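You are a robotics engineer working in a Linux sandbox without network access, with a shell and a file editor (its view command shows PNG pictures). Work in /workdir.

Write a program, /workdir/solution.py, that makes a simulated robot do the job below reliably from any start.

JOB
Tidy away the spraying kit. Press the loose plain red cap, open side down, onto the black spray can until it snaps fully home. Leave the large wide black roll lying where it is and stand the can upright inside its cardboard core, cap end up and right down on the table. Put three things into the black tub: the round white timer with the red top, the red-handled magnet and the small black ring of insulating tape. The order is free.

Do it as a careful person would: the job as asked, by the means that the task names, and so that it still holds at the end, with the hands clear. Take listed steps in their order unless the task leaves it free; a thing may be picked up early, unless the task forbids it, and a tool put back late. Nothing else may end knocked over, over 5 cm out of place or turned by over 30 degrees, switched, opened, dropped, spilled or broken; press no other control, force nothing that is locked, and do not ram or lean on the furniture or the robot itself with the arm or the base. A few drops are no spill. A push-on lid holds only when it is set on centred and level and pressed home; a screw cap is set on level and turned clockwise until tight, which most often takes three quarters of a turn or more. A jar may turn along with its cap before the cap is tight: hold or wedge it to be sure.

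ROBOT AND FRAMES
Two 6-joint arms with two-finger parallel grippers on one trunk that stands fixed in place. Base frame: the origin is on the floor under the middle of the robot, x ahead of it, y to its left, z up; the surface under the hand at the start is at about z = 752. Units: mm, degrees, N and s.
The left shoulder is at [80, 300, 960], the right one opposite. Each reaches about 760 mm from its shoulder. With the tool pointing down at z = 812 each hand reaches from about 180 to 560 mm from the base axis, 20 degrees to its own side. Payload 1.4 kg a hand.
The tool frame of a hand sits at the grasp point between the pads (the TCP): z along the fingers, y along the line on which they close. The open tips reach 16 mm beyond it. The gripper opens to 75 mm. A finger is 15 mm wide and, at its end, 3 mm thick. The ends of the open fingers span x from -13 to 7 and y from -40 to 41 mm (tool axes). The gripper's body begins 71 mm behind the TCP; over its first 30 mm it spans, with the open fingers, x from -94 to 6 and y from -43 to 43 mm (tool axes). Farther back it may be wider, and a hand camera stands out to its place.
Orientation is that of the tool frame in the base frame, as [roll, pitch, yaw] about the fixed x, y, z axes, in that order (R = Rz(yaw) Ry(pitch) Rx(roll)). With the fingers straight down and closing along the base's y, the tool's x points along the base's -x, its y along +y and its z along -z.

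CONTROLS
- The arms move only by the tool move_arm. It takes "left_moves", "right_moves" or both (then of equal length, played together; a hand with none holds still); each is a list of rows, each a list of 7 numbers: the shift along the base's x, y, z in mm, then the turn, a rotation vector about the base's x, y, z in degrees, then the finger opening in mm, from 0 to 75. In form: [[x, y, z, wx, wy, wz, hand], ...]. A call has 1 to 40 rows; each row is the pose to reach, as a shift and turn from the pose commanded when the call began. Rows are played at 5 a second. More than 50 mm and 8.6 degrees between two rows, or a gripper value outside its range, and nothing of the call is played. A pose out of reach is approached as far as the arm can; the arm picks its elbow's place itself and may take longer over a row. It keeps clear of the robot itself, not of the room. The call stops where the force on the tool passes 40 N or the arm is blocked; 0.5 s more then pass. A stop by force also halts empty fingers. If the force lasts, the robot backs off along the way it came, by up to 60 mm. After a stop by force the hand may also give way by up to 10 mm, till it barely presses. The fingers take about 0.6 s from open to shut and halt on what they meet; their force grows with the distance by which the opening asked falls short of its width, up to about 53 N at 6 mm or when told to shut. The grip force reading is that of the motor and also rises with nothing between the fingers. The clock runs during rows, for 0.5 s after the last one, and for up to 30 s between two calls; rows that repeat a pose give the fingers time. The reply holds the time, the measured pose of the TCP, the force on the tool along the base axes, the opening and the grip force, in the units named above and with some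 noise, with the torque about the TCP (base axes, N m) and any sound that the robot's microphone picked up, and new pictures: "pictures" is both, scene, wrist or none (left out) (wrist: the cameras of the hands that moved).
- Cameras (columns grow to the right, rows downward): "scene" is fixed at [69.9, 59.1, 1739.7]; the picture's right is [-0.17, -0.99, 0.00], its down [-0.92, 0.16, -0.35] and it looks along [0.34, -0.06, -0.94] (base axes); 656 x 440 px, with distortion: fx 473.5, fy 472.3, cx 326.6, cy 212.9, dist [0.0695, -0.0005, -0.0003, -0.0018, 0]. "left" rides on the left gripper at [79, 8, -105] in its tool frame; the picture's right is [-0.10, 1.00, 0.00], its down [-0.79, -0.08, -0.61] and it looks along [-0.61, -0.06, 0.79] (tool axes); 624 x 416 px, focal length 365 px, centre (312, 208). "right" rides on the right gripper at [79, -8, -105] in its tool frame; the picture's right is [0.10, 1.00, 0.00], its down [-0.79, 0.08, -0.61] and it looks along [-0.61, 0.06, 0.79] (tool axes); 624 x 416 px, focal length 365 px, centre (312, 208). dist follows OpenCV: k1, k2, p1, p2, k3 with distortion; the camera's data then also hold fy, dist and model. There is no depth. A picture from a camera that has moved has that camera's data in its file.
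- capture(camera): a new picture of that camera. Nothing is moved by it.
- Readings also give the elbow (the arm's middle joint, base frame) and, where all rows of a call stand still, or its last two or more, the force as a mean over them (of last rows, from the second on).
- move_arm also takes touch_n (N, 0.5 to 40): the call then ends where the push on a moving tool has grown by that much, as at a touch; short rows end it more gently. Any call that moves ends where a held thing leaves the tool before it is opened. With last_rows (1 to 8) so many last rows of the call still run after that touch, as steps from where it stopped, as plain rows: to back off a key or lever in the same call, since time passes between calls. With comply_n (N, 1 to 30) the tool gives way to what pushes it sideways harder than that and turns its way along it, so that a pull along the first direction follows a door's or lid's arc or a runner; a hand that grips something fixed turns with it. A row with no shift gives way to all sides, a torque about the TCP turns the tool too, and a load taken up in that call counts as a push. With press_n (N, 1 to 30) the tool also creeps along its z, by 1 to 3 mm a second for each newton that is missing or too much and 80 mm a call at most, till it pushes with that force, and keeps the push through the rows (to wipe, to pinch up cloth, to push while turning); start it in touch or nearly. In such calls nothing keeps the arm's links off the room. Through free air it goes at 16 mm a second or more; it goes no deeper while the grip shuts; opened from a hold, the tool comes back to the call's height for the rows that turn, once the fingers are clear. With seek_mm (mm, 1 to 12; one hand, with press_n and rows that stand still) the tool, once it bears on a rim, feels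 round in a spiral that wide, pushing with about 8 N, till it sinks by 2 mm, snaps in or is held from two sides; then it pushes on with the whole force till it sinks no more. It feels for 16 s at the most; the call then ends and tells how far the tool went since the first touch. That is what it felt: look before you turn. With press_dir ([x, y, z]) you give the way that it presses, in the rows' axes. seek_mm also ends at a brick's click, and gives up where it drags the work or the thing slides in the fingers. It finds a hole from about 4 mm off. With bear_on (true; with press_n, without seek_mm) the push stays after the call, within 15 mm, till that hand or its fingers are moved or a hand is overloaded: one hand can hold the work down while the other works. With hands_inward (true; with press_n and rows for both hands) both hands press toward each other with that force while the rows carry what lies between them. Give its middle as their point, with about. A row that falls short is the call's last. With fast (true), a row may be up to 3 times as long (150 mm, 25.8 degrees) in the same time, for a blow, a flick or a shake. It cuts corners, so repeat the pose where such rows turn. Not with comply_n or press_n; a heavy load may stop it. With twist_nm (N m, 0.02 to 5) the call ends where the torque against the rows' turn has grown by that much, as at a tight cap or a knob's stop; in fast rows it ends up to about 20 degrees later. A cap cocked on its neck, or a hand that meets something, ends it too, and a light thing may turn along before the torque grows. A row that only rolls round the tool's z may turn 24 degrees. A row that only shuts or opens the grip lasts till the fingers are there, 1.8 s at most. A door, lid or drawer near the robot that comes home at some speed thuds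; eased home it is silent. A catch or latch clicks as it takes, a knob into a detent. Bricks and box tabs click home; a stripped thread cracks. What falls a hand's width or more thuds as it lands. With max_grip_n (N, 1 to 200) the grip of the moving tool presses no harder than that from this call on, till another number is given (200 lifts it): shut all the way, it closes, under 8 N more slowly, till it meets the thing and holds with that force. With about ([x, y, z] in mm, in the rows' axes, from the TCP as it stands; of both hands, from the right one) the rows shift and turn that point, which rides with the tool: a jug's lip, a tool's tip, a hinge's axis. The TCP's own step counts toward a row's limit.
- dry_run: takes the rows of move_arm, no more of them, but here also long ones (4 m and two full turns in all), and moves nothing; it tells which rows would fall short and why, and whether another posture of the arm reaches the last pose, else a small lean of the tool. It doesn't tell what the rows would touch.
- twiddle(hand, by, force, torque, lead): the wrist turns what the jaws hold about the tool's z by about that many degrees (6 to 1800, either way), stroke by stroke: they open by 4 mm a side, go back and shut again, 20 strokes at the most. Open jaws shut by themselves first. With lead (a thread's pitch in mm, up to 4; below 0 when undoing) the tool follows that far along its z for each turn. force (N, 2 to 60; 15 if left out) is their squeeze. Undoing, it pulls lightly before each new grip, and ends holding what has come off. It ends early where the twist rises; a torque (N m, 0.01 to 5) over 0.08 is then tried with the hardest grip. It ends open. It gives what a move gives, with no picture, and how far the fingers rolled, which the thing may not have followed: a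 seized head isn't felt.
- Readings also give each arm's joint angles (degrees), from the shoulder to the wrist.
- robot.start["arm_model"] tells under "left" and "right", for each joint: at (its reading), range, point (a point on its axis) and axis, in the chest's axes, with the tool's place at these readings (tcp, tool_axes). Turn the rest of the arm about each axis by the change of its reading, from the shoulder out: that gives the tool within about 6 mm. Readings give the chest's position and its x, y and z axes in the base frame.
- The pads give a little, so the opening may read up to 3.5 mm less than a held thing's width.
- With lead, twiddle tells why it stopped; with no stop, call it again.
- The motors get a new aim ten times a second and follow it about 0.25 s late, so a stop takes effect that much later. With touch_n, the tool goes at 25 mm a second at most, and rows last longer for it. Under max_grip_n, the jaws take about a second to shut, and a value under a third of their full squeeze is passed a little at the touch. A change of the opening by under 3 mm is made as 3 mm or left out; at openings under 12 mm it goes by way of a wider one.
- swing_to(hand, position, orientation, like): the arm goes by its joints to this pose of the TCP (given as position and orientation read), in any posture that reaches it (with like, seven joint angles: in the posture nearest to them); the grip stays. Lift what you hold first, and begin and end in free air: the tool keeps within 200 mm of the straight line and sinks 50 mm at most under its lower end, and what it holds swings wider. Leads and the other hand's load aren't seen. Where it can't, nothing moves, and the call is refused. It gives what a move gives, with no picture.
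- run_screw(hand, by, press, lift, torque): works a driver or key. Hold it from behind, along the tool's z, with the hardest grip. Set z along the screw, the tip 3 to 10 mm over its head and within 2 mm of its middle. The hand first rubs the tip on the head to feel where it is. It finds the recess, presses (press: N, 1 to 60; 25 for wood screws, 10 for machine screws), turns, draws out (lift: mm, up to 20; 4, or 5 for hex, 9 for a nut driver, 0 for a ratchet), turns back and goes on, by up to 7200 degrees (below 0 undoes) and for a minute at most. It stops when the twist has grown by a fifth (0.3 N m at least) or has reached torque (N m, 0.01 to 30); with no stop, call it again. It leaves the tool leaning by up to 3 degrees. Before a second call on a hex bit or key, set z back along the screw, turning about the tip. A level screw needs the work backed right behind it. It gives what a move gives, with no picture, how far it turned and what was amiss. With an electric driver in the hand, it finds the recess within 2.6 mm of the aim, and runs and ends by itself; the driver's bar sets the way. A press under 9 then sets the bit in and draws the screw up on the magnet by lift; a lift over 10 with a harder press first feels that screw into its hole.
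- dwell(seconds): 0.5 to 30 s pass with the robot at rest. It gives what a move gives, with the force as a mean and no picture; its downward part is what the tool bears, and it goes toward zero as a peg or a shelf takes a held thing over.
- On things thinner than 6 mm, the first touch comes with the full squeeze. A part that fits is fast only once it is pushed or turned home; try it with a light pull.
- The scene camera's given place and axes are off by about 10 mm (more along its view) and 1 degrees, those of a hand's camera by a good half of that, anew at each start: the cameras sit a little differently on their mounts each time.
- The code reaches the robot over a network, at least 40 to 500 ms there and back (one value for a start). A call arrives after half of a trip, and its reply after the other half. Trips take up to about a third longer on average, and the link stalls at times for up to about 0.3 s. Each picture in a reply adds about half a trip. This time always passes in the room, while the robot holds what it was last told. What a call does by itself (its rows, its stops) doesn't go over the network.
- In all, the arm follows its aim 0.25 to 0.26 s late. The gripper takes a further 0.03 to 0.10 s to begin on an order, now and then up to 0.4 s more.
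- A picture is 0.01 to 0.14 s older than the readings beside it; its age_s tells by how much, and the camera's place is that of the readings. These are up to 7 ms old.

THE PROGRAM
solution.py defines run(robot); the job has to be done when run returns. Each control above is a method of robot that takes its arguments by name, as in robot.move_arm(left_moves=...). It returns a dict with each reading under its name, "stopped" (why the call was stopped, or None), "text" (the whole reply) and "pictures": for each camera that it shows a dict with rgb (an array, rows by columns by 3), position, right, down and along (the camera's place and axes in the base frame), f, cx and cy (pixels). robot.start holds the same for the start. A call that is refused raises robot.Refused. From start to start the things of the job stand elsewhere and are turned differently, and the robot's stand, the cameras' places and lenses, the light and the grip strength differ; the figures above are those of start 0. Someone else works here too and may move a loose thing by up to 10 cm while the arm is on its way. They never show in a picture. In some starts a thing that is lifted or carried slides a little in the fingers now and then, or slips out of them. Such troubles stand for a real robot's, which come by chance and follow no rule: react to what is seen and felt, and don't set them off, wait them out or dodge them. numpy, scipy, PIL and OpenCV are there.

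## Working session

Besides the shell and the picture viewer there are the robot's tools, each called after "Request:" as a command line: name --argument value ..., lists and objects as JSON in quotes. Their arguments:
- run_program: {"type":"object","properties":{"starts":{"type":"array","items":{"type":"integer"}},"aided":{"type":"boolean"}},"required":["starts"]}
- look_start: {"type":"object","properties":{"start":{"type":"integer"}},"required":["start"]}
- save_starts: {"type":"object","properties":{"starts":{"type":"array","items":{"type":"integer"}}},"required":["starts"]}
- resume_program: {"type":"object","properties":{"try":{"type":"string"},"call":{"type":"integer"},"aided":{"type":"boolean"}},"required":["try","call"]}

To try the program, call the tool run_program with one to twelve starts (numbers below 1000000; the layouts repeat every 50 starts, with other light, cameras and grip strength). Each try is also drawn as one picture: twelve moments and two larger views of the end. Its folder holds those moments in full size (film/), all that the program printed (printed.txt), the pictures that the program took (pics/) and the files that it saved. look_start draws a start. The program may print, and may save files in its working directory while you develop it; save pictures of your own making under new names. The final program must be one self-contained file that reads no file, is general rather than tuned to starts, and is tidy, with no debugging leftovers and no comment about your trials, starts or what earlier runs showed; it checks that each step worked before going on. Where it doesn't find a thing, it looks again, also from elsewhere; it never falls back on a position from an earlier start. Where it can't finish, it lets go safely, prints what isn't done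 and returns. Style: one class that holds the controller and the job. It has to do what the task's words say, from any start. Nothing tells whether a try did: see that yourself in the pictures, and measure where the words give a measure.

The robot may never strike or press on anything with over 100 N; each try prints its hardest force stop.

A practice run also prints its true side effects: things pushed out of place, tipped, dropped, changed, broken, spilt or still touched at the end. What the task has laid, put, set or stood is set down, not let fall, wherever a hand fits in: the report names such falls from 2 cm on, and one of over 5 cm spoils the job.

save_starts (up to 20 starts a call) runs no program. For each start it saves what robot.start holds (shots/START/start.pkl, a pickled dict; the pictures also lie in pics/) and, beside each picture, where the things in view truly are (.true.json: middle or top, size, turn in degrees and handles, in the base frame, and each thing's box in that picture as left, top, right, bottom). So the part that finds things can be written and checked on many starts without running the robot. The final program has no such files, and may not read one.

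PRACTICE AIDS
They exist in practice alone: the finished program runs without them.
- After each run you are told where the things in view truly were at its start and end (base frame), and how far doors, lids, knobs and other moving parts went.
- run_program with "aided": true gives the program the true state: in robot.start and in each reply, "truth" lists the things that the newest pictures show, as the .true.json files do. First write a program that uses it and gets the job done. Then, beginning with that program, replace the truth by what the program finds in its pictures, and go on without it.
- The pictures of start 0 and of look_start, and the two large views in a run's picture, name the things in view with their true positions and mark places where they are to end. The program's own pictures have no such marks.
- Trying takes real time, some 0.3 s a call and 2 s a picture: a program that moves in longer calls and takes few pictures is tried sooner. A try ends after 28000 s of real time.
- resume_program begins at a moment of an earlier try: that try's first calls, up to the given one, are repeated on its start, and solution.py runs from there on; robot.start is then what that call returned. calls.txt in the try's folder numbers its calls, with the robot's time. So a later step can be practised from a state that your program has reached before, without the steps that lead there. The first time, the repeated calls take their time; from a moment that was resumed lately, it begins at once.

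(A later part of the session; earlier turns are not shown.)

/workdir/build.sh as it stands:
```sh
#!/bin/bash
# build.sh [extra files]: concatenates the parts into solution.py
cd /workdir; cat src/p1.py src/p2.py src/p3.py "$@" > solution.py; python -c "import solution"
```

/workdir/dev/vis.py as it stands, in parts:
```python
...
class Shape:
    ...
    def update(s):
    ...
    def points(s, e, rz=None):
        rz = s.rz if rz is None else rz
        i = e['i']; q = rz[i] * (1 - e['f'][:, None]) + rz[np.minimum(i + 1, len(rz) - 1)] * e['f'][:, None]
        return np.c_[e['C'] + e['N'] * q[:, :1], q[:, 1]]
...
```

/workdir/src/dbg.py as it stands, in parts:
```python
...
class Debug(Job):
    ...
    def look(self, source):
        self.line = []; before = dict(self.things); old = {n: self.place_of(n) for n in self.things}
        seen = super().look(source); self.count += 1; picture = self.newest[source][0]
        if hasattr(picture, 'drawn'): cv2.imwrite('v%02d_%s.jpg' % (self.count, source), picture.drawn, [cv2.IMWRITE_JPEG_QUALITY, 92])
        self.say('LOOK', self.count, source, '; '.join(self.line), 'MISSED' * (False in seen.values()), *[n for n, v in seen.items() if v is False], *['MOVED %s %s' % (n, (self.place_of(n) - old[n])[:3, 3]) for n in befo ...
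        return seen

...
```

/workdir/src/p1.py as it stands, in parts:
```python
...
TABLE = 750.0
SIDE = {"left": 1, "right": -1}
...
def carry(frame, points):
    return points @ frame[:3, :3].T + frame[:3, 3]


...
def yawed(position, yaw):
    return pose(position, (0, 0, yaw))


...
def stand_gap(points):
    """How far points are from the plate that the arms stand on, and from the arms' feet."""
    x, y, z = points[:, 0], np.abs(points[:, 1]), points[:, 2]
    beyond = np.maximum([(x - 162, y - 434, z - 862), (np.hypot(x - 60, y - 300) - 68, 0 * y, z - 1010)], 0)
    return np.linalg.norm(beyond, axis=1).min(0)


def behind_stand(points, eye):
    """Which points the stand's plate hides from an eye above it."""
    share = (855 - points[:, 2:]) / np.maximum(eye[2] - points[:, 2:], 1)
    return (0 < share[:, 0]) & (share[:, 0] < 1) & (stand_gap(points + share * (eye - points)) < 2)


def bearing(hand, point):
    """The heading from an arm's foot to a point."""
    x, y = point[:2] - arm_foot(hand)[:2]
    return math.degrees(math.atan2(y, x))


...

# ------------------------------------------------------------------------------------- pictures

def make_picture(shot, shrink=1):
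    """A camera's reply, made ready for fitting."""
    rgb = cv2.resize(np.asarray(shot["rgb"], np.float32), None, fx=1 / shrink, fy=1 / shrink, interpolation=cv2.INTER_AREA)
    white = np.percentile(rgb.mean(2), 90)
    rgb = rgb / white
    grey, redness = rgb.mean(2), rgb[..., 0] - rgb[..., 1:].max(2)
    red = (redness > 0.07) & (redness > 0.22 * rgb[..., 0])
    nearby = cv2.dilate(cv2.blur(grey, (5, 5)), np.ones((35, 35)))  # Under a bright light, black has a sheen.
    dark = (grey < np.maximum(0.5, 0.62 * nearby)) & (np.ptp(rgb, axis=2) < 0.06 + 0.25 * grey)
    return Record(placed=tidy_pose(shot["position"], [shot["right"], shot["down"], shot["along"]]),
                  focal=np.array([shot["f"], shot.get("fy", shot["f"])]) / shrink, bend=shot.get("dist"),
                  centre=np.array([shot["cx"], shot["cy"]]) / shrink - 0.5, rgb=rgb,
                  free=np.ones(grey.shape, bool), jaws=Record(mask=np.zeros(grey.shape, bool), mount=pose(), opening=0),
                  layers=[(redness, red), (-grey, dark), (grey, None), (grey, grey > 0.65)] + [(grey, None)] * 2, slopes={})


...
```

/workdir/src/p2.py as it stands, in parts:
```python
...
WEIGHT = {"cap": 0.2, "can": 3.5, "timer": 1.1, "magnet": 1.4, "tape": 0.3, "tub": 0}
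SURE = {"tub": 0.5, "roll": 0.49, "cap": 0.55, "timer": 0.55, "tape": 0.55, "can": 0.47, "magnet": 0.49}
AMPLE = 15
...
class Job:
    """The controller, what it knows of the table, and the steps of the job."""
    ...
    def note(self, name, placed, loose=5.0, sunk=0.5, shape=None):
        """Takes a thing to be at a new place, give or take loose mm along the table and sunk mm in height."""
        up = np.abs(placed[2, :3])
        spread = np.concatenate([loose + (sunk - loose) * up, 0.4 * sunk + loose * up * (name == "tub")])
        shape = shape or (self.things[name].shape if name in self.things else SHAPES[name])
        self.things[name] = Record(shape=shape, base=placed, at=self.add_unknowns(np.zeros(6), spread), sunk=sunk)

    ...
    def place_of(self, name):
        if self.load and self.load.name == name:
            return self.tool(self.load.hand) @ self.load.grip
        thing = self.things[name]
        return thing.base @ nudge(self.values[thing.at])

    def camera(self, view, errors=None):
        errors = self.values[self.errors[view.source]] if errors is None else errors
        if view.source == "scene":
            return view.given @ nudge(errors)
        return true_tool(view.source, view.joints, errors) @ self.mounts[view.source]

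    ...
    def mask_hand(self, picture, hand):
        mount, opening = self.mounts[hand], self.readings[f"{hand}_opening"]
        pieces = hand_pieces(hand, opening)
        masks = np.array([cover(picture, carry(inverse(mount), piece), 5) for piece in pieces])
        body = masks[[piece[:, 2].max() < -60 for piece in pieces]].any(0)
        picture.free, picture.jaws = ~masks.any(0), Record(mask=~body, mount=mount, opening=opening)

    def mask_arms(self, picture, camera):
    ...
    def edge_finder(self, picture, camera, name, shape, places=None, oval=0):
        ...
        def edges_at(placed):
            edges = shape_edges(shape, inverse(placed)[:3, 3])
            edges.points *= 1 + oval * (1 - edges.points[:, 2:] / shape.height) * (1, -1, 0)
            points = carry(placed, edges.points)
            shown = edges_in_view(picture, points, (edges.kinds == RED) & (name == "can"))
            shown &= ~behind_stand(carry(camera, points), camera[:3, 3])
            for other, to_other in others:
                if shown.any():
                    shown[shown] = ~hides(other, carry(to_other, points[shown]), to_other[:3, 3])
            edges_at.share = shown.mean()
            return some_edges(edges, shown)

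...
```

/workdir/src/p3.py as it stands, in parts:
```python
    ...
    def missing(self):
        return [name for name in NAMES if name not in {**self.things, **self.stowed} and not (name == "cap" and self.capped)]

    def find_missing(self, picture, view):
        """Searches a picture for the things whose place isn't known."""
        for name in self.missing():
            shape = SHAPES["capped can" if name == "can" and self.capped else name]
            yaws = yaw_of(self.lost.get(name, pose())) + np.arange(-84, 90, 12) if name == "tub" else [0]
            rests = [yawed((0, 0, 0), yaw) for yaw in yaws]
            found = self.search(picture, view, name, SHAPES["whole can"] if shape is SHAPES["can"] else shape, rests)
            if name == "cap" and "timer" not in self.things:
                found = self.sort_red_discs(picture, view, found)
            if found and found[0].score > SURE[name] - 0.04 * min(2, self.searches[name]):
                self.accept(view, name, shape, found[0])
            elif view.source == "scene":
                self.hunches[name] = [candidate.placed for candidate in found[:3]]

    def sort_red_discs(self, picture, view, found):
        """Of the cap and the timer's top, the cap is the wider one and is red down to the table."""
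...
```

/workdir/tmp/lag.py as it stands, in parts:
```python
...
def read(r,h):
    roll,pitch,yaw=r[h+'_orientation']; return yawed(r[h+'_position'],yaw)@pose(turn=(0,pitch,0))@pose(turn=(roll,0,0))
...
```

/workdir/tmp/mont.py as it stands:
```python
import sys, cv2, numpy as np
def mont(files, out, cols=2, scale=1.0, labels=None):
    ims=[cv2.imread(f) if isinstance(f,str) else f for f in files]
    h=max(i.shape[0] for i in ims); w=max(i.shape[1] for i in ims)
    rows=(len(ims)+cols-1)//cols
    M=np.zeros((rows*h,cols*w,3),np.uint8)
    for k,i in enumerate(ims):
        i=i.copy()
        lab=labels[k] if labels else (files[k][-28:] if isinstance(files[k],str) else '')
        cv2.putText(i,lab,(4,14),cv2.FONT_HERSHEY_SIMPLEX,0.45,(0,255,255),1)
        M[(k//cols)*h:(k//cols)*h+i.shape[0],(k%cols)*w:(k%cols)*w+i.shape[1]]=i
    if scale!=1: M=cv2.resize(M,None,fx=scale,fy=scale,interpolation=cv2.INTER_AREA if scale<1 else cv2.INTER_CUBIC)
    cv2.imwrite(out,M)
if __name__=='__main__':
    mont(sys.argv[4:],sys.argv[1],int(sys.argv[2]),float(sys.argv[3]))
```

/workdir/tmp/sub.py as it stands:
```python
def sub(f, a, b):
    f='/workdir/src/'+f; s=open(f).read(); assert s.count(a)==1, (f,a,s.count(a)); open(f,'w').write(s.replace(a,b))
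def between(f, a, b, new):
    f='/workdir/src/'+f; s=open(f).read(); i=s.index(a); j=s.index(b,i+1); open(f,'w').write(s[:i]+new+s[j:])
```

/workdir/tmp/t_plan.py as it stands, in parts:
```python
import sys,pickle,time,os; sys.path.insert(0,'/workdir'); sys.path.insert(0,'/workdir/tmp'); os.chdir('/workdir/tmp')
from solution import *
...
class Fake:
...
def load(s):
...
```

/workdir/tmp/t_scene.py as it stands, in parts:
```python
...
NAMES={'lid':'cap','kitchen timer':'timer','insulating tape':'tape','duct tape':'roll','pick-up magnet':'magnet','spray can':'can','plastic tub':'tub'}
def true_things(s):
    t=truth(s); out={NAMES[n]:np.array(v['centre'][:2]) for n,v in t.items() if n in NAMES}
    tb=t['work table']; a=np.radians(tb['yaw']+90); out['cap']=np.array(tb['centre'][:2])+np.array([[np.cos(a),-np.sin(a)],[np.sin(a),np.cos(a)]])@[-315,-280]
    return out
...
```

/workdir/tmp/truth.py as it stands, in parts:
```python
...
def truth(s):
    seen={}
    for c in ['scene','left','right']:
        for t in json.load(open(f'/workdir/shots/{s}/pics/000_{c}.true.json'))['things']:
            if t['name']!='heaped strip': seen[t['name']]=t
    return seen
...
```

```bash
cd /workdir; awk '$1>440 && $1<560' runs/019_start30/log.txt | grep -v fingers | cut -c1-175
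```

```text
442.1   g r [430. -78. 987.] miss [-0.9 -1.6 -5.1  0.2  0.7  0.2] F [-1.5, -1.7, 0.7] b0 o 75.0 
442.1 LOOK 54 right tub 0.3/0.86; can 0.2/0.00 
444.5   g r [429. -80. 996.] miss [ 1.8  3.1  5.3 -0.2 -1.  -0.1] F [-0.4, -1.6, -2.7] b0 o 75.0 
446.8   g r [ 298. -227.  987.] miss [ 2.8 -2.2  2.6  0.2 -0.2  0. ] F [1.9, 1.8, 2.1] b0 o 75.0 
446.8 LOOK 55 right roll 0.7/0.64; tub 0.7/0.78; can 0.6/0.87 
450.2   g r [430. -78. 987.] miss [-3.1  1.4 -3.8 -0.2  0.5 -0.3] F [-4.1, -3.2, -2.0] b0 o 75.0 
451.4   g r [432. -80. 987.] miss [ 1.3 -0.7  1.1  0.2 -0.2  0.4] F [-3.7, -0.6, -1.0] b0 o 75.0 
452.8   g r [432. -80. 958.] miss [-1.   0.1 -0.3 -0.2  0.2 -0.1] F [1.5, 1.4, 1.3] b0 o 75.0 
454.1   g r [432. -80. 941.] miss [-0.2 -0.4  1.5  0.1  0.1 -0.1] F [-0.4, -0.1, 3.8] b0 o 75.0 
455.4   g r [432. -80. 927.] miss [ 2.   0.8 -0.8  0.2  0.2  0. ] F [-0.7, 0.2, 2.6] b0 o 75.0 
456.7   g r [432. -80. 910.] miss [-0.5 -0.3 -0.8 -0.1 -0.1 -0.1] F [-0.5, -0.4, 2.3] b0 o 75.0 
457.9   g r [432. -80. 899.] miss [-0.2  0.4 -0.2 -0.1 -0.   0.1] F [-0.3, -0.5, 1.5] b0 o 75.0 
457.9 LOOK 56 right roll 0.5/0.53; tub 0.5/0.73; can 0.6/0.37  MOVED can [-1.6 -1.3  0.1]
462.1   g r [431. -80. 900.] miss [-0.2  0.8 -0.4  0.  -0.3 -0.1] F [2.5, 0.0, -7.2] b4 o 65.3 
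463.7   g r [431. -80. 928.] miss [-1.6 -1.8 -3.3 -0.   0.6  0.1] F [0.1, 0.4, -7.0] b4 o 65.3 
463.7 LOOK 57 right can 0.5/0.33 d[-0.  -1.2  0.2 -0.   0.   0. ]; roll 0.5/0.62; tub 0.3/0.82 
468.7   g r [ 489. -345.  972.] miss [ 0.7  0.4  2.1 -0.2  0.  -0. ] F [-6.2, 1.4, -4.8] b4 o 65.1 
468.7 LOOK 58 right can 0.5/0.35 d[ 0.3 -0.  -2.9 -0.1  0.1 -0. ]; roll 0.6/0.64; tub 0.5/0.85  MOVED can [-0.2 -0.4 -3.2]
472.9   g r [ 709. -168.  975.] miss [ 1.   1.6 -3.9  0.  -0.1 -0.2] F [-10.5, -3.5, -6.4] b4 o 65.1 
472.9 LOOK 59 right can 0.5/0.49 d[-4.  -0.3 -0.7 -0.1  2.1  0. ]  MOVED can [-3.9 -1.1 -0.7]
472.9 LOOK 60 scene roll 0.1/0.00; tub 1.0/0.77; roll 0.1/0.00 
475.2   g r [ 708. -168.  968.] miss [ -2.9  -1.1 -11.5  -0.    2.1   0.1] F [9.7, 2.0, -3.6] b4 o 65.1 
476.4   g r [ 708. -168.  952.] miss [ 1.3  0.2  7.8 -0.  -1.   0.1] F [8.8, 2.4, -3.3] b4 o 65.1 
477.5   g r [ 708. -168.  956.] miss [ 0.3 -0.8  2.8  0.2 -0.4  0.1] F [-7.9, -1.2, -5.0] b4 o 65.1 
478.8   g r [ 708. -168.  943.] miss [-0.5  0.5  4.9 -0.2 -0.2 -0.1] F [-4.3, -0.9, -1.9] b4 o 65.1 
480.1   g r [ 708. -168.  932.] miss [ 3.6  1.  15.4  0.  -2.2 -0.2] F [5.5, 1.0, 1.8] b4 o 65.1 
480.1 TROUBLE the can met something on its way down
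481.2   g r [ 712. -167.  955.] miss [-0.1 -1.2 -5.9  0.1  0.3  0.1] F [1.9, 0.8, -3.8] b4 o 65.1 
482.5   g r [ 712. -167.  969.] miss [ -3.1   0.6 -13.    0.    1.9  -0. ] F [-1.1, -0.3, -7.1] b4 o 65.1 
484.4   g r [ 712. -167. 1037.] miss [ 1.8 -0.9  4.  -0.2 -0.3  0.1] F [-15.1, -2.1, -9.0] b4 o 65.1 
489.4   g r [ 255. -300. 1060.] miss [ 1.9 -0.5  2.9  0.4 -1.5  0.1] F [1.6, 1.0, -1.9] b4 o 65.1 
489.4 LOOK 61 scene roll 1.0/0.80; tub 1.0/0.79 
489.4 SURVEY {'tub': [712, 11, 750], 'roll': [714, -167, 750], 'can': [168, -302, 941]} real 1382 cpu 97 s, call 282
489.4 PLAN can right tilt 60 at [ -6.9   0.  146. ] w 65 -> None [ 590. -180.  750.] hd 13 gap 73 score 11.1
494.7   g r [ 583. -181.  931.] miss [-6.4  0.4 -5.2 -0.1  2.1 -0.2] F [-5.0, -1.6, -3.4] b4 o 65.1 
494.7 LOOK 62 right can 0.6/0.48 d[-6.6  0.1 -3.4  0.1  2.4  0. ]; tub 0.4/0.89  MOVED can [-6.4 -1.2 -3.1]
497.0   g r [ 583. -181.  934.] miss [-0.5 -0.5 -3.5 -0.2  0.6  0. ] F [0.7, 0.2, -5.8] b4 o 65.1 
498.3   g r [ 583. -181.  915.] miss [ 0.4 -0.4  3.   0.4 -0.5 -0. ] F [-0.2, -0.2, -1.0] b4 o 65.1 
499.6   g r [ 583. -181.  903.] miss [ 1.2  0.3  2.5 -0.2 -0.7  0. ] F [0.3, -0.2, -1.0] b4 o 65.1 
501.0   g r [ 584. -181.  906.] miss [-1.   1.  -1.2 -0.1  0.1 -0.1] F [2.2, 0.6, 1.7] b0 o 65.1 
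503.8   g r [ 583. -181.  912.] miss [ 3.4  0.1  2.4  0.2 -0.5  0.1] F [1.6, 0.9, -1.0] b0 o 75.0 
504.9   g r [ 583. -181.  926.] miss [-0.1  0.8  2.2 -0.4 -0.4 -0.1] F [0.7, 0.5, -2.0] b0 o 75.0 
506.6   g r [ 583. -181.  983.] miss [-1.  -0.3  0.4  0.  -0.  -0. ] F [0.2, 0.1, -3.1] b0 o 75.0 
506.6 LOOK 63 right tub 0.3/0.92; can 0.2/0.00 
510.5   g r [ 255. -300. 1060.] miss [-0.6 -2.5 -1.6  0.3  0.   0.4] F [-0.1, 1.5, -2.1] b0 o 75.0 
510.5 LOOK 64 scene roll 1.0/0.76; tub 1.0/0.78; can 1.0/0.83  MOVED can [2.6 0.9 0. ]
510.5 SURVEY {'tub': [712, 11, 750], 'roll': [714, -167, 750], 'can': [594, -177, 750]} real 1448 cpu 99 s, call 295
510.5 PLAN can right tilt 60 at [ -6.9   0.  146. ] w 65 from [ 594. -177.  750.] hd 13 gap 77 -> roll [0. 0. 0.] hd 11 gap 66 score 12.6
514.8   g r [ 588. -179.  986.] miss [ 0.3  3.5 -0.1 -0.1  0.4 -0.3] F [-5.3, -1.7, -1.0] b0 o 75.0 
514.8 LOOK 65 right tub 0.3/0.92; can 0.2/0.00 
518.7   g r [ 357. -293.  986.] miss [ 0.3 -1.7  0.1 -0.1 -0.3  0.1] F [1.1, -0.2, -0.5] b0 o 75.0 
518.7 LOOK 66 right roll 0.4/0.58; tub 0.8/0.80; can 0.7/0.86  MOVED can [ 2. -1.  0.]
522.5   g r [ 588. -179.  986.] miss [ 0.1  1.4  2.7  0.  -0.3 -0.1] F [-4.2, -2.0, -1.6] b0 o 75.0 
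523.6   g r [ 590. -180.  985.] miss [-0.9 -1.4 -0.7  0.3  0.1  0.1] F [-3.9, -0.8, 0.4] b0 o 75.0 
525.1   g r [ 590. -180.  954.] miss [ 0.2 -0.4 -1.3 -0.   0.5  0. ] F [-0.4, 0.3, 2.5] b0 o 75.0 
526.4   g r [ 590. -180.  937.] miss [-0.4 -0.7 -0.3 -0.2  0.  -0. ] F [-5.4, -0.9, 0.6] b0 o 75.0 
527.7   g r [ 590. -180.  920.] miss [ 0.1  1.3 -0.5 -0.1 -0.1  0.1] F [-0.1, -0.1, 1.4] b0 o 75.0 
529.0   g r [ 590. -180.  904.] miss [-0.3 -0.4  0.9  0.   0.  -0. ] F [0.1, 0.0, 2.3] b0 o 75.0 
530.2   g r [ 590. -180.  898.] miss [ 0.2  0.6 -0.  -0.1  0.1 -0.1] F [-0.9, -0.6, 1.9] b0 o 75.0 
530.2 LOOK 67 right roll 0.1/0.00; tub 0.4/0.80; can 0.6/0.52  MOVED can [-2.5  0.4 -0. ]
532.2   g r [ 588. -179.  897.] miss [ 0.9 -0.6  0.4  0.2 -0.1  0.1] F [1.9, 0.0, 0.4] b0 o 75.0 
535.6   g r [ 588. -179.  899.] miss [ 0.2  0.3 -0.7  0.1 -0.1 -0. ] F [2.7, 0.3, -2.0] b4 o 65.1 
537.1   g r [ 588. -179.  927.] miss [-0.1 -0.9 -4.   0.2  0.7  0.1] F [0.4, 0.1, -6.9] b4 o 65.1 
537.1 LOOK 68 right can 0.5/0.49 d[-7.  -0.4 -0.3 -0.   4.6 -0. ]; tub 0.4/0.91  MOVED can [-7.  -1.7 -0.3]
537.1 LOOK 69 right can 0.6/0.48 d[0.1 0.1 0.1 0.1 0.  0. ]; tub 0.4/0.91 
537.1 LOOK 70 scene roll 0.8/0.76; tub 1.0/0.78 
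541.3   g r [ 588. -180.  972.] miss [ 0.5  0.2 -1.  -0.  -0.   0. ] F [1.1, -0.2, -6.2] b4 o 65.1 
543.2   g r [ 704. -169.  971.] miss [-0.9 -1.3  2.9 -0.2 -0.1  0. ] F [-0.3, -0.1, -3.3] b4 o 65.1 
543.2 LOOK 71 right can 0.6/0.46 d[ 0.3  0.   0.2  0.  -0.   0. ] 
543.2 LOOK 72 scene roll 0.1/0.00; tub 1.0/0.77; roll 0.1/0.00 
545.9   g r [ 703. -169.  944.] miss [-2.3  0.  -5.1 -0.   0.7 -0. ] F [1.7, 0.1, -1.9] b4 o 65.1 
547.0   g r [ 703. -169.  935.] miss [-1.2 -0.8  0.2  0.1  0.4 -0. ] F [-0.4, 0.1, -2.0] b4 o 65.1 
548.1   g r [ 703. -169.  931.] miss [-0.4 -0.2 -0.8  0.2  0.4 -0. ] F [3.9, -0.4, -1.5] b4 o 65.1 
549.4   g r [ 703. -169.  915.] miss [-0.9 -0.7 -0.5 -0.1  0.1  0.1] F [1.4, 0.5, -1.1] b4 o 65.1 
550.8   g r [ 703. -169.  898.] miss [ 0.   0.7  0.1 -0.1  0.  -0. ] F [-2.2, -1.1, -3.1] b4 o 65.1 
551.9   g r [ 703. -169.  895.] miss [ 1.   0.3  2.9 -0.1 -0.2  0. ] F [-2.1, -0.7, -1.1] b4 o 65.1 
553.2   g r [ 704. -169.  898.] miss [-0.5 -0.3 -2.   0.1 -0.1 -0.1] F [-6.4, -2.1, 1.2] b0 o 65.1 
556.0   g r [ 704. -169.  905.] miss [ 6.   0.5  5.7  0.1 -1.7 -0. ] F [-3.2, -0.2, -2.1] b0 o 75.0 
557.1   g r [ 704. -169.  919.] miss [ 1.3  1.4  7.2 -0.1 -1.3 -0.1] F [2.0, -1.0, -1.9] b0 o 75.0 
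558.9   g r [ 704. -169.  983.] miss [-2.3 -0.4 -4.7 -0.   0.6  0.1] F [-0.9, 0.3, -3.1] b0 o 75.0 
558.9 LOOK 73 right can 0.2/0.00 
```

```bash
cd /workdir/tmp; export OPENBLAS_NUM_THREADS=1; cat > t_wrist.py <<'E'
"""Track scores in the wrist cameras' start pictures."""
import sys; sys.path.insert(0,'/workdir/tmp')
from t_plan import *
ALL=sorted(int(d) for d in os.listdir('/workdir/shots') if d.isdigit())
def one(s):
    r=Fake(); r.start=pickle.load(open(f'/workdir/shots/{s}/start.pkl','rb')); J=Debug(r); T=true_things(s); out={}
    for n in T: J.note(n,yawed([*T[n],TABLE],truth(s).get('plastic tub',{'yaw':0})['yaw']),loose=1)
    def trace(kind,*a):
        if kind=='track' and a[2]>0.4 and a[3]: out[s,a[0],a[1]]=a[3].score
    J.trace=trace
    for h in SIDE: Job.look(J,h)
    return out
if __name__=='__main__':
    from multiprocessing import Pool
    R={}
    for o in Pool(2).map(one,ALL,1): R.update(o)
    pickle.dump(R,open('wrist_%s.pkl'%sys.argv[1],'wb'))
    for n in NAMES:
        v=sorted((x,k[0],k[1][0]) for k,x in R.items() if k[2]==n)
        if v: print(n,len(v),'median %.2f'%np.median([x[0] for x in v]),*['%d%s:%.2f'%(s,h,x) for x,s,h in v[:8]])
E
time python t_wrist.py old
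python - <<'E'
import sys; sys.path.insert(0,'/workdir/tmp')
from sub import *
sub('p1.py','''    rgb = rgb / white
''','''    bright = rgb[rgb.mean(2) > 0.7 * white]
    rgb = rgb / (white * np.median(bright / bright.mean(1, keepdims=True), axis=0) / CLOTH_TINT)
''')
sub('p1.py','''# ------------------------------------------------------------------------------------- pictures

''','''# ------------------------------------------------------------------------------------- pictures

CLOTH_TINT = np.array([1.04, 0.99, 0.97], np.float32)


''')
sub('p1.py','''    """A camera's reply, made ready for fitting."""''','''    """A camera's reply, freed of its brightness and colour cast and made ready for fitting."""''')
between('p1.py','def behind_stand','def bearing','''def behind_stand(points, eye):
    """Which points the stand's plate hides from an eye above it."""
    shares = (np.arange(792, 860, 16)[:, None] - points[:, 2]) / np.maximum(eye[2] - points[:, 2], 1)
    gaps = stand_gap((points + shares[..., None] * (eye - points)).reshape(-1, 3)).reshape(shares.shape)
    return ((0 < shares) & (shares < 1) & (gaps < 2)).any(0)


''')
E
cd /workdir; ./build.sh src/dbg.py; cd tmp; python t_wrist.py new
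```

```text
tub 12 median 0.65 5r:0.61 105r:0.61 155r:0.61 28r:0.64 55r:0.64 205r:0.65 78r:0.65 228r:0.65
roll 28 median 0.83 25r:0.73 75r:0.75 23r:0.77 124r:0.78 125r:0.80 138l:0.81 66r:0.81 24r:0.81
cap 65 median 0.83 64l:0.76 72l:0.79 56l:0.79 4l:0.80 6l:0.80 53l:0.80 32l:0.80 3l:0.80
timer 28 median 0.89 64l:0.85 19l:0.86 62l:0.86 12l:0.86 14l:0.87 69l:0.87 11l:0.88 61l:0.88
tape 73 median 0.89 58l:0.82 8l:0.83 178r:0.85 52l:0.85 21l:0.86 28r:0.86 67l:0.86 60l:0.86
can 4 median 0.63 82r:0.57 129r:0.62 79r:0.65 29r:0.67
magnet 68 median 0.74 138l:0.63 188l:0.65 38l:0.65 68r:0.65 2r:0.66 88l:0.67 63r:0.68 72r:0.68
tub 12 median 0.65 5r:0.61 105r:0.61 155r:0.61 55r:0.64 28r:0.64 205r:0.65 78r:0.65 228r:0.65
roll 28 median 0.83 25r:0.73 75r:0.76 23r:0.77 124r:0.78 125r:0.80 138l:0.81 66r:0.81 24r:0.81
cap 65 median 0.83 64l:0.76 56l:0.79 6l:0.79 1l:0.80 73l:0.80 4l:0.80 82l:0.80 32l:0.80
timer 28 median 0.89 64l:0.86 12l:0.87 14l:0.87 62l:0.87 19l:0.87 69l:0.88 11l:0.88 28r:0.88
tape 73 median 0.89 58l:0.82 8l:0.83 178r:0.85 52l:0.85 21l:0.86 28r:0.86 67l:0.86 60l:0.86
can 4 median 0.63 82r:0.54 129r:0.62 79r:0.65 29r:0.67
magnet 68 median 0.74 138l:0.64 2r:0.65 88l:0.65 68r:0.68 38l:0.68 188l:0.68 72r:0.69 52r:0.69
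real	0m29.513s
user	0m56.152s
sys	0m1.681s
```

```bash
cd /workdir/tmp; export OPENBLAS_NUM_THREADS=1; python - <<'E'
import sys; sys.path.insert(0,'/workdir/tmp')
from t_plan import *
from mont import mont
st=pickle.load(open('/workdir/shots/36/start.pkl','rb')); ims=[]
for f in ('v19','v37'):
    im=(cv2.imread(f'/workdir/runs/019_start36/{f}_right.jpg')[...,::-1]/215.)**1.25*190
    p=make_picture({**st['pictures']['right'],'rgb':im}); o=np.clip(p.rgb[...,::-1]*200,0,255).astype(np.uint8); o[p.layers[1][1],1]|=128; o[p.layers[0][1],0]|=128; ims.append(o)
r=Fake(); r.start=pickle.load(open(f'/workdir/shots/55/start.pkl','rb')); J=Debug(r); Job.look(J,'scene'); J.find_missing(*J.newest['scene']); J.look('scene'); print(true_things(55)['tub'],J.place_of('tub')[:2,3]); J.log.close(); print(open('log.txt').read()[:200])
ims.append(J.newest['scene'][0].drawn)
mont(ims,'m.png',2,0.8)
E
timeout 560 python t_find.py ALL wb
```

```text
[ 467. -334.] [617.4  79.3]
  0.0 search tub 625,86:0.50 589,86:0.40 103,410:0.38 661,122:0.35
  0.0 search roll 375,-490:0.80 275,-610:0.32 745,35:0.26 380,-720:0.20
  0.0 search cap 410,-140:0.87 570,-190:0.80 485,210:0.35 380
tub visible 90 low: 30:0.62 72:0.62 80:0.62 22:0.64 31:0.64 34:0.64 52:0.64 76:0.65 81:0.67 | median 0.74 | bad: 10:0.60 0:0.59 71:0.58 55:0.50 2:0.47 84:0.46 105:0.45 | WRONG [55]
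roll visible 30 low: 28:0.55 68:0.56 205:0.62 34:0.65 85:0.68 134:0.70 128:0.74 178:0.74 228:0.74 | median 0.79 | bad: 28:0.44 184:0.39 34:0.36 128:0.36 18:0.35 205:0.35 53:0.34 | WRONG []
cap visible 93 low: 3:0.74 5:0.79 34:0.82 67:0.82 184:0.83 28:0.84 75:0.84 78:0.84 86:0.84 | median 0.87 | bad: 54:0.87 84:0.87 18:0.85 155:0.85 228:0.85 13:0.84 34:0.84 | WRONG []
timer visible 97 low: 78:0.79 205:0.84 12:0.85 34:0.85 72:0.85 62:0.86 76:0.86 11:0.87 19:0.87 | median 0.88 | bad: 87:0.87 178:0.59 228:0.57 138:0.50 26:0.49 38:0.49 79:0.48 | WRONG [87]
tape visible 91 low: 16:0.71 27:0.72 78:0.73 53:0.74 75:0.74 205:0.74 228:0.74 28:0.75 68:0.75 | median 0.83 | bad: 2:0.49 18:0.49 82:0.49 60:0.48 15:0.47 36:0.47 12:0.46 | WRONG []
can visible 91 low: 184:0.29NO 84:0.40NO 128:0.43NO 52:0.47 238:0.48 38:0.52 0:0.53 134:0.53 5:0.54 | median 0.63 | bad: 14:0.41 70:0.41 2:0.40 105:0.40 138:0.40 183:0.40 20:0.39 | WRONG []
magnet visible 65 low: 17:0.00NO 55:0.00NO 28:0.45NO 123:0.54 205:0.54 184:0.55 34:0.57 12:0.58 78:0.59 | median 0.68 | bad: 24:0.52 205:0.47 17:0.45 28:0.43 228:0.43 7:0.42 82:0.42 | WRONG []
```

View /workdir/tmp/m.png

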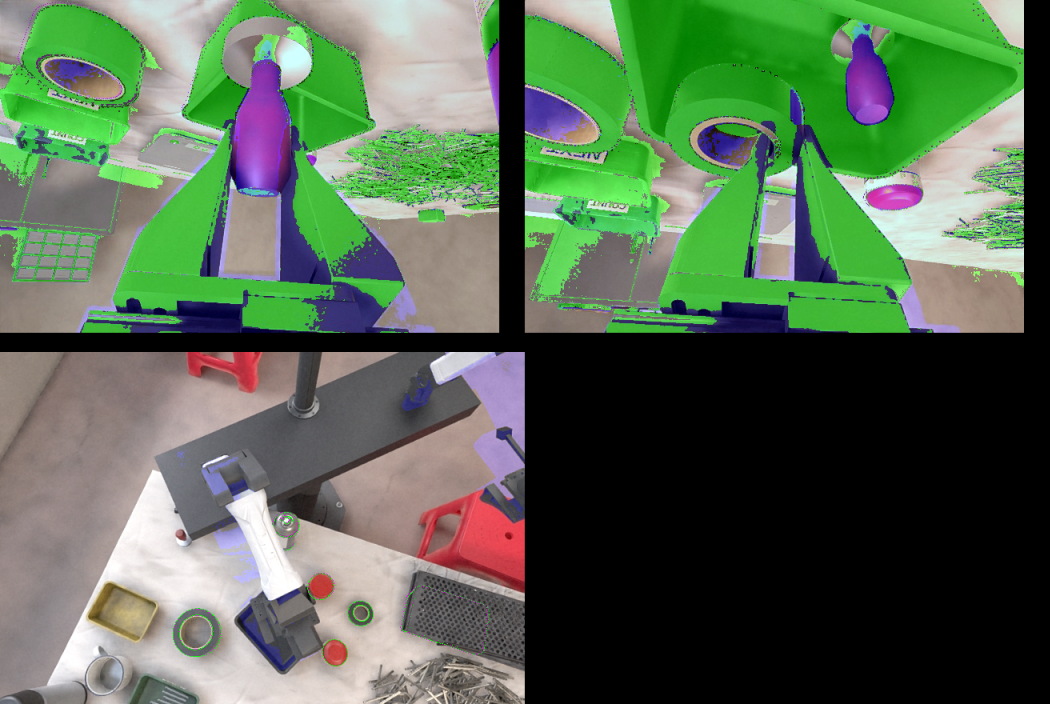

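```bash
cd /workdir/tmp; export OPENBLAS_NUM_THREADS=1; python - <<'E'
import sys; sys.path.insert(0,'/workdir/tmp')
from t_plan import *
from mont import mont
R=pickle.load(open('find_wb.pkl','rb')); print(sorted((round(R[s]['tub'][1]-R[s]['tub'][2],2),s) for s in R if R[s]['tub'][3]>0.85)[:6])
ims=[]
for s in (87,55,10,0):
    r=Fake(); r.start=pickle.load(open(f'/workdir/shots/{s}/start.pkl','rb')); J=Debug(r); Job.look(J,'scene'); J.find_missing(*J.newest['scene']); J.look('scene'); J.log.close(); print(s,true_things(s)); print(open('log.txt').read())
    ims.append(J.newest['scene'][0].drawn)
mont(ims,'m.png',2,1)
E
```

```text
[(np.float64(0.15), 71), (np.float64(0.16), 0), (np.float64(0.2), 10), (np.float64(0.23), 30), (np.float64(0.24), 22), (np.float64(0.26), 72)]
87 {'can': array([317., 115.]), 'tape': array([339., 305.]), 'tub': array([748., 160.]), 'magnet': array([ 503., -235.]), 'timer': array([552., 341.]), 'cap': array([420., 220.])}
  0.0 search tub 751,176:0.72 193,77:0.44 742,131:0.42 202,23:0.36
  0.0 search roll 525,-20:0.80 650,-180:0.30 200,205:0.23 525,600:0.24
  0.0 search cap 420,230:0.86 550,360:0.41 225,630:0.23 480,-230:0.17
  0.0 search timer 420,225:0.87 555,350:0.50 240,620:0.23 485,-225:0.14
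  0.0 search timer 420,225:0.87 555,350:0.50 240,620:0.23 485,-225:0.14
  0.0 search tape 340,315:0.53 285,140:0.33 325,120:0.28 530,795:0.26
  0.0 search can 320,120:0.59 505,745:0.32 585,815:0.30 515,-185:0.29
  0.0 search magnet 505,-235:0.64 570,335:0.34 255,595:0.30 605,-290:0.11
  0.0 LOOK 1 scene roll 1.0/0.82; timer 1.0/0.87; tub 1.0/0.80; magnet 1.0/0.69; can 1.0/0.68  MOVED roll [ 2.4 -0.3 -0. ] MOVED timer [ 2.6 -0.2  0. ] MOVED can [ 2.5 -1.9 -0. ] MOVED magnet [ 2.5  0.4 -0. ]

55 {'can': array([ 253., -201.]), 'tape': array([ 521., -112.]), 'tub': array([ 467., -334.]), 'magnet': array([ 136., -454.]), 'timer': array([ 576., -223.]), 'cap': array([ 417.3, -177.3]), 'roll': array([ 386., -513.])}
  0.0 search tub 625,86:0.50 589,86:0.40 103,410:0.38 661,122:0.35
  0.0 search roll 375,-490:0.80 275,-610:0.32 745,35:0.26 380,-720:0.20
  0.0 search cap 410,-140:0.87 570,-190:0.80 485,210:0.35 380,225:0.31
  0.0 search timer 570,-195:0.89 410,-145:0.89 455,160:0.28 485,185:0.28
  0.0 search timer 570,-195:0.89 455,155:0.28 485,185:0.27 380,200:0.25
  0.0 search tape 515,-80:0.81 225,-155:0.27 370,-485:0.28 750,85:0.31
  0.0 search can 245,-175:0.58 695,45:0.31 740,45:0.36 665,15:0.30
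  0.0 search magnet 375,255:0.32 370,210:0.32 480,165:0.28
  0.0 LOOK 1 scene roll 1.0/0.86; cap 1.0/0.86; timer 1.0/0.89; tape 1.0/0.87; tub 1.0/0.47; can 0.8/0.69 

10 {'can': array([347., -98.]), 'tape': array([356., 214.]), 'tub': array([581.,  47.]), 'magnet': array([ 456., -175.]), 'timer': array([690., 217.]), 'cap': array([470., 120.])}
  0.0 search tub 598,41:0.80 769,-157:0.40 634,14:0.38 598,5:0.60
  0.0 search roll 740,-155:0.88 505,840:0.30 890,-305:0.26 730,-305:0.26
  0.0 search cap 485,115:0.88 710,220:0.58 225,270:0.45 210,315:0.32
  0.0 search timer 700,215:0.88 480,110:0.84 225,260:0.45 200,330:0.26
  0.0 search timer 700,215:0.89 225,260:0.44 195,335:0.26 195,280:0.27
  0.0 search tape 365,205:0.80 360,-115:0.42 750,805:0.37 700,845:0.34
  0.0 search can 360,-110:0.65 655,185:0.38 520,685:0.35 520,820:0.25
  0.0 search magnet 470,-185:0.75 180,400:0.34 180,270:0.32 225,265:0.27
  0.0 LOOK 1 scene roll 1.0/0.88; cap 1.0/0.89; timer 1.0/0.89; tape 1.0/0.81; tub 1.0/0.79; magnet 1.0/0.77; can 1.0/0.65 

0 {'can': array([292., -91.]), 'tape': array([258., 174.]), 'tub': array([557., -21.]), 'magnet': array([ 432., -310.]), 'timer': array([657., 138.]), 'cap': array([370.,  70.])}
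  0.0 search tub 580,-4:0.75 544,-13:0.38 616,-4:0.59 598,-220:0.28
  0.0 search roll 575,-200:0.85 810,530:0.22 620,-110:0.20 750,-195:0.21
  0.0 search cap 375,75:0.85 690,150:0.46 655,150:0.37 60,515:0.26
  0.0 search timer 660,150:0.88 370,75:0.81 70,490:0.21 105,490:0.15
  0.0 search timer 660,150:0.89 65,490:0.25 570,-210:0.15 100,490:0.15
  0.0 search tape 260,180:0.84 325,-110:0.43 805,475:0.33 535,600:0.30
  0.0 search can 295,-85:0.53 230,-210:0.31 620,-130:0.25 540,-205:0.25
  0.0 search magnet 75,490:0.27 175,-220:0.19 175,210:0.18 65,525:0.17
  0.0 LOOK 1 scene roll 1.0/0.87; cap 1.0/0.86; timer 1.0/0.89; tape 1.0/0.84; tub 1.0/0.85; can 1.0/0.58  MOVED tub [-2.5 -1.4  0. ] MOVED roll [-1.7 -1.4 -0. ] MOVED cap [-2.2 -2.2 -0. ] MOVED timer [-3.6 -1.6 -0. ] MOVED tape [-2.3 -2.7 -0. ] MOVED can [-3.1 -0.5  0. ]
```

View /workdir/tmp/m.png

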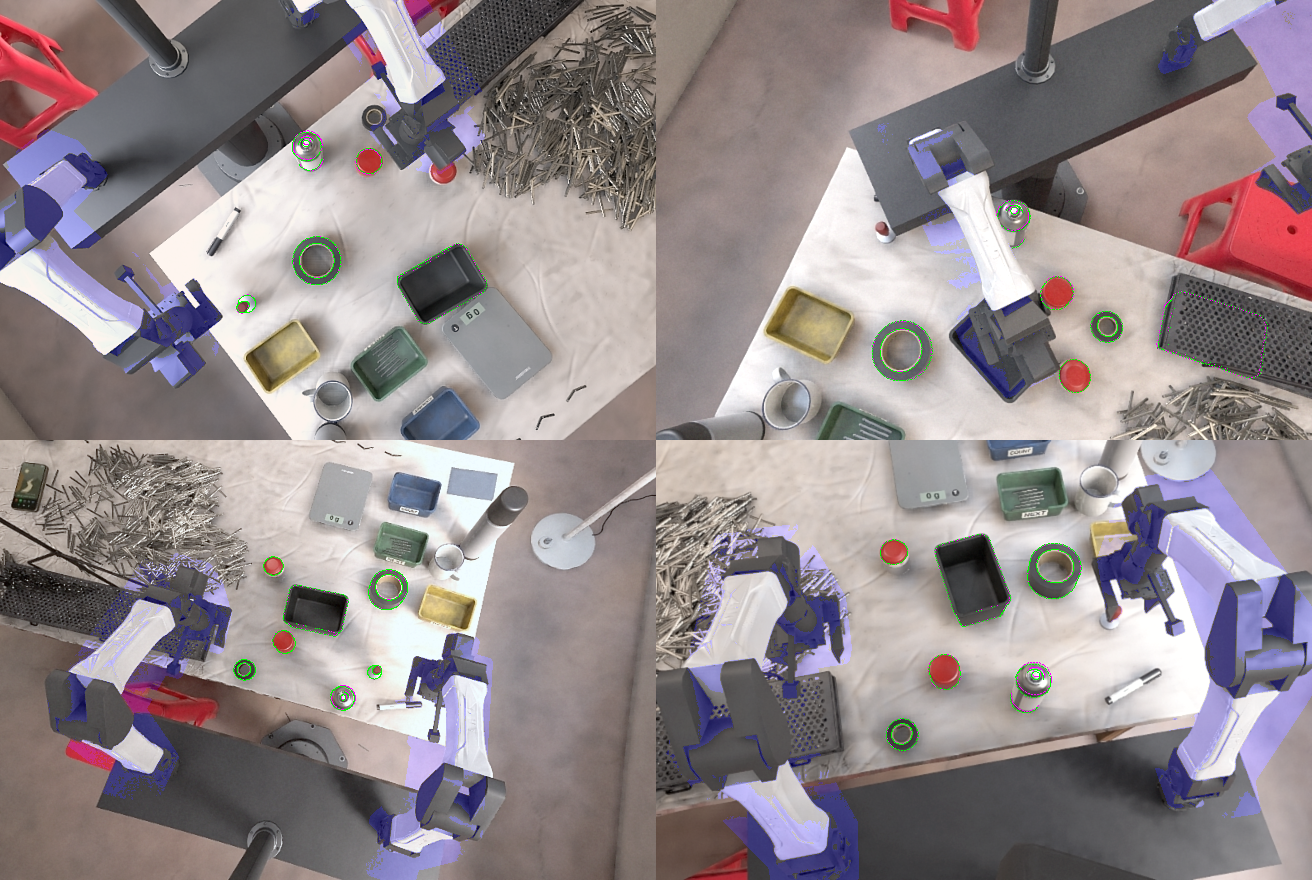

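```bash
cd /workdir; python - <<'E'
import sys; sys.path.insert(0,'/workdir/tmp')
from sub import *
sub('p2.py','''            shown &= ~behind_stand(carry(camera, points), camera[:3, 3])
''','''            if picture.on_hand:
                shown &= ~behind_stand(carry(camera, points), camera[:3, 3])
''')
sub('p2.py','''        picture.free, picture.jaws = ~masks.any(0), Record(mask=~body, mount=mount, opening=opening)
''','''        picture.on_hand, picture.free = True, ~masks.any(0)
        picture.jaws = Record(mask=~body, mount=mount, opening=opening)
''')
sub('p1.py','''- 0.5, rgb=rgb,''','''- 0.5, rgb=rgb, on_hand=False,''')
sub('p3.py','''            if name == "cap" and "timer" not in self.things:
                found = self.sort_red_discs(picture, view, found)
            if found and found[0].score > SURE[name] - 0.04 * min(2, self.searches[name]):
''','''            if name == "cap" and "timer" in self.missing():
                found = self.sort_red_discs(picture, view, found)
            unsorted = name == "timer" and "cap" in self.missing() and not self.searches["cap"]
            if found and not unsorted and found[0].score > SURE[name] - 0.04 * min(2, self.searches[name]):
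''')
sub('p2.py','SURE = {"tub": 0.5,','SURE = {"tub": 0.55,')
E
for f in 014_start21 013_start6; do grep -v "fingers [lr]" runs/$f/log.txt | grep -A16 "has slipped" | grep -v "   g " | cut -c1-220; echo; done
```

```text
275.9 TROUBLE the tape has slipped from the fingers
284.8 LOOK 33 scene roll 1.0/0.82; timer 1.0/0.89; tub 1.0/0.79; can 1.0/0.86 
284.8 search tape 480,195:0.82 745,810:0.36 770,640:0.32 625,380:0.28
284.8 SURVEY {'tub': [622, 37, 750], 'roll': [721, -167, 750], 'timer': [570, 239, 750], 'can': [354, -72, 750], 'tape': [482, 195, 750]} real 817 cpu 111 s, call 132
284.8 PLAN tape left tilt 40 at [ -4.8 -23.5  21.1] w 14 from [482. 195. 750.] hd -26 gap 17 -> tub [32. -8.  3.] hd -10 gap 7 score -0.8
308.8 LOOK 34 left roll 0.1/0.00; timer 0.7/0.87; tape 1.0/0.90; tub 0.8/0.65  MOVED tape [-2.4 -1.5 -0.1]
315.0 LOOK 35 left roll 0.3/0.48; timer 1.0/0.81; tape 0.9/0.80; tub 0.6/0.77 

222.6 TROUBLE the magnet has slipped from the fingers
231.8 LOOK 28 scene roll 1.0/0.80; timer 1.0/0.90; tape 1.0/0.73; tub 1.0/0.65; can 1.0/0.84 
231.8 search magnet 535,-265:0.68 580,-30:0.35 220,300:0.32 560,-65:0.28
231.8 SURVEY {'tub': [582, 129, 750], 'roll': [682, -213, 750], 'timer': [521, -196, 750], 'tape': [519, 211, 750], 'can': [519, -24, 751], 'magnet': [536, -266, 750]} real 627 cpu 55 s, call 133
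231.8 PLAN magnet right tilt 20 at [ 3.  0. 52.] w 24 from [ 536. -266.  750.] hd -20 gap 15 -> None [455.  45. 750.] hd 41 gap 18 score 3.6
253.5 LOOK 29 right roll 0.7/0.82; timer 0.6/0.88; magnet 0.9/0.75  MOVED magnet [-2.6  0.3  0.1]
261.3 LOOK 30 right roll 0.4/0.74; timer 0.6/0.88; magnet 1.0/0.56 
```

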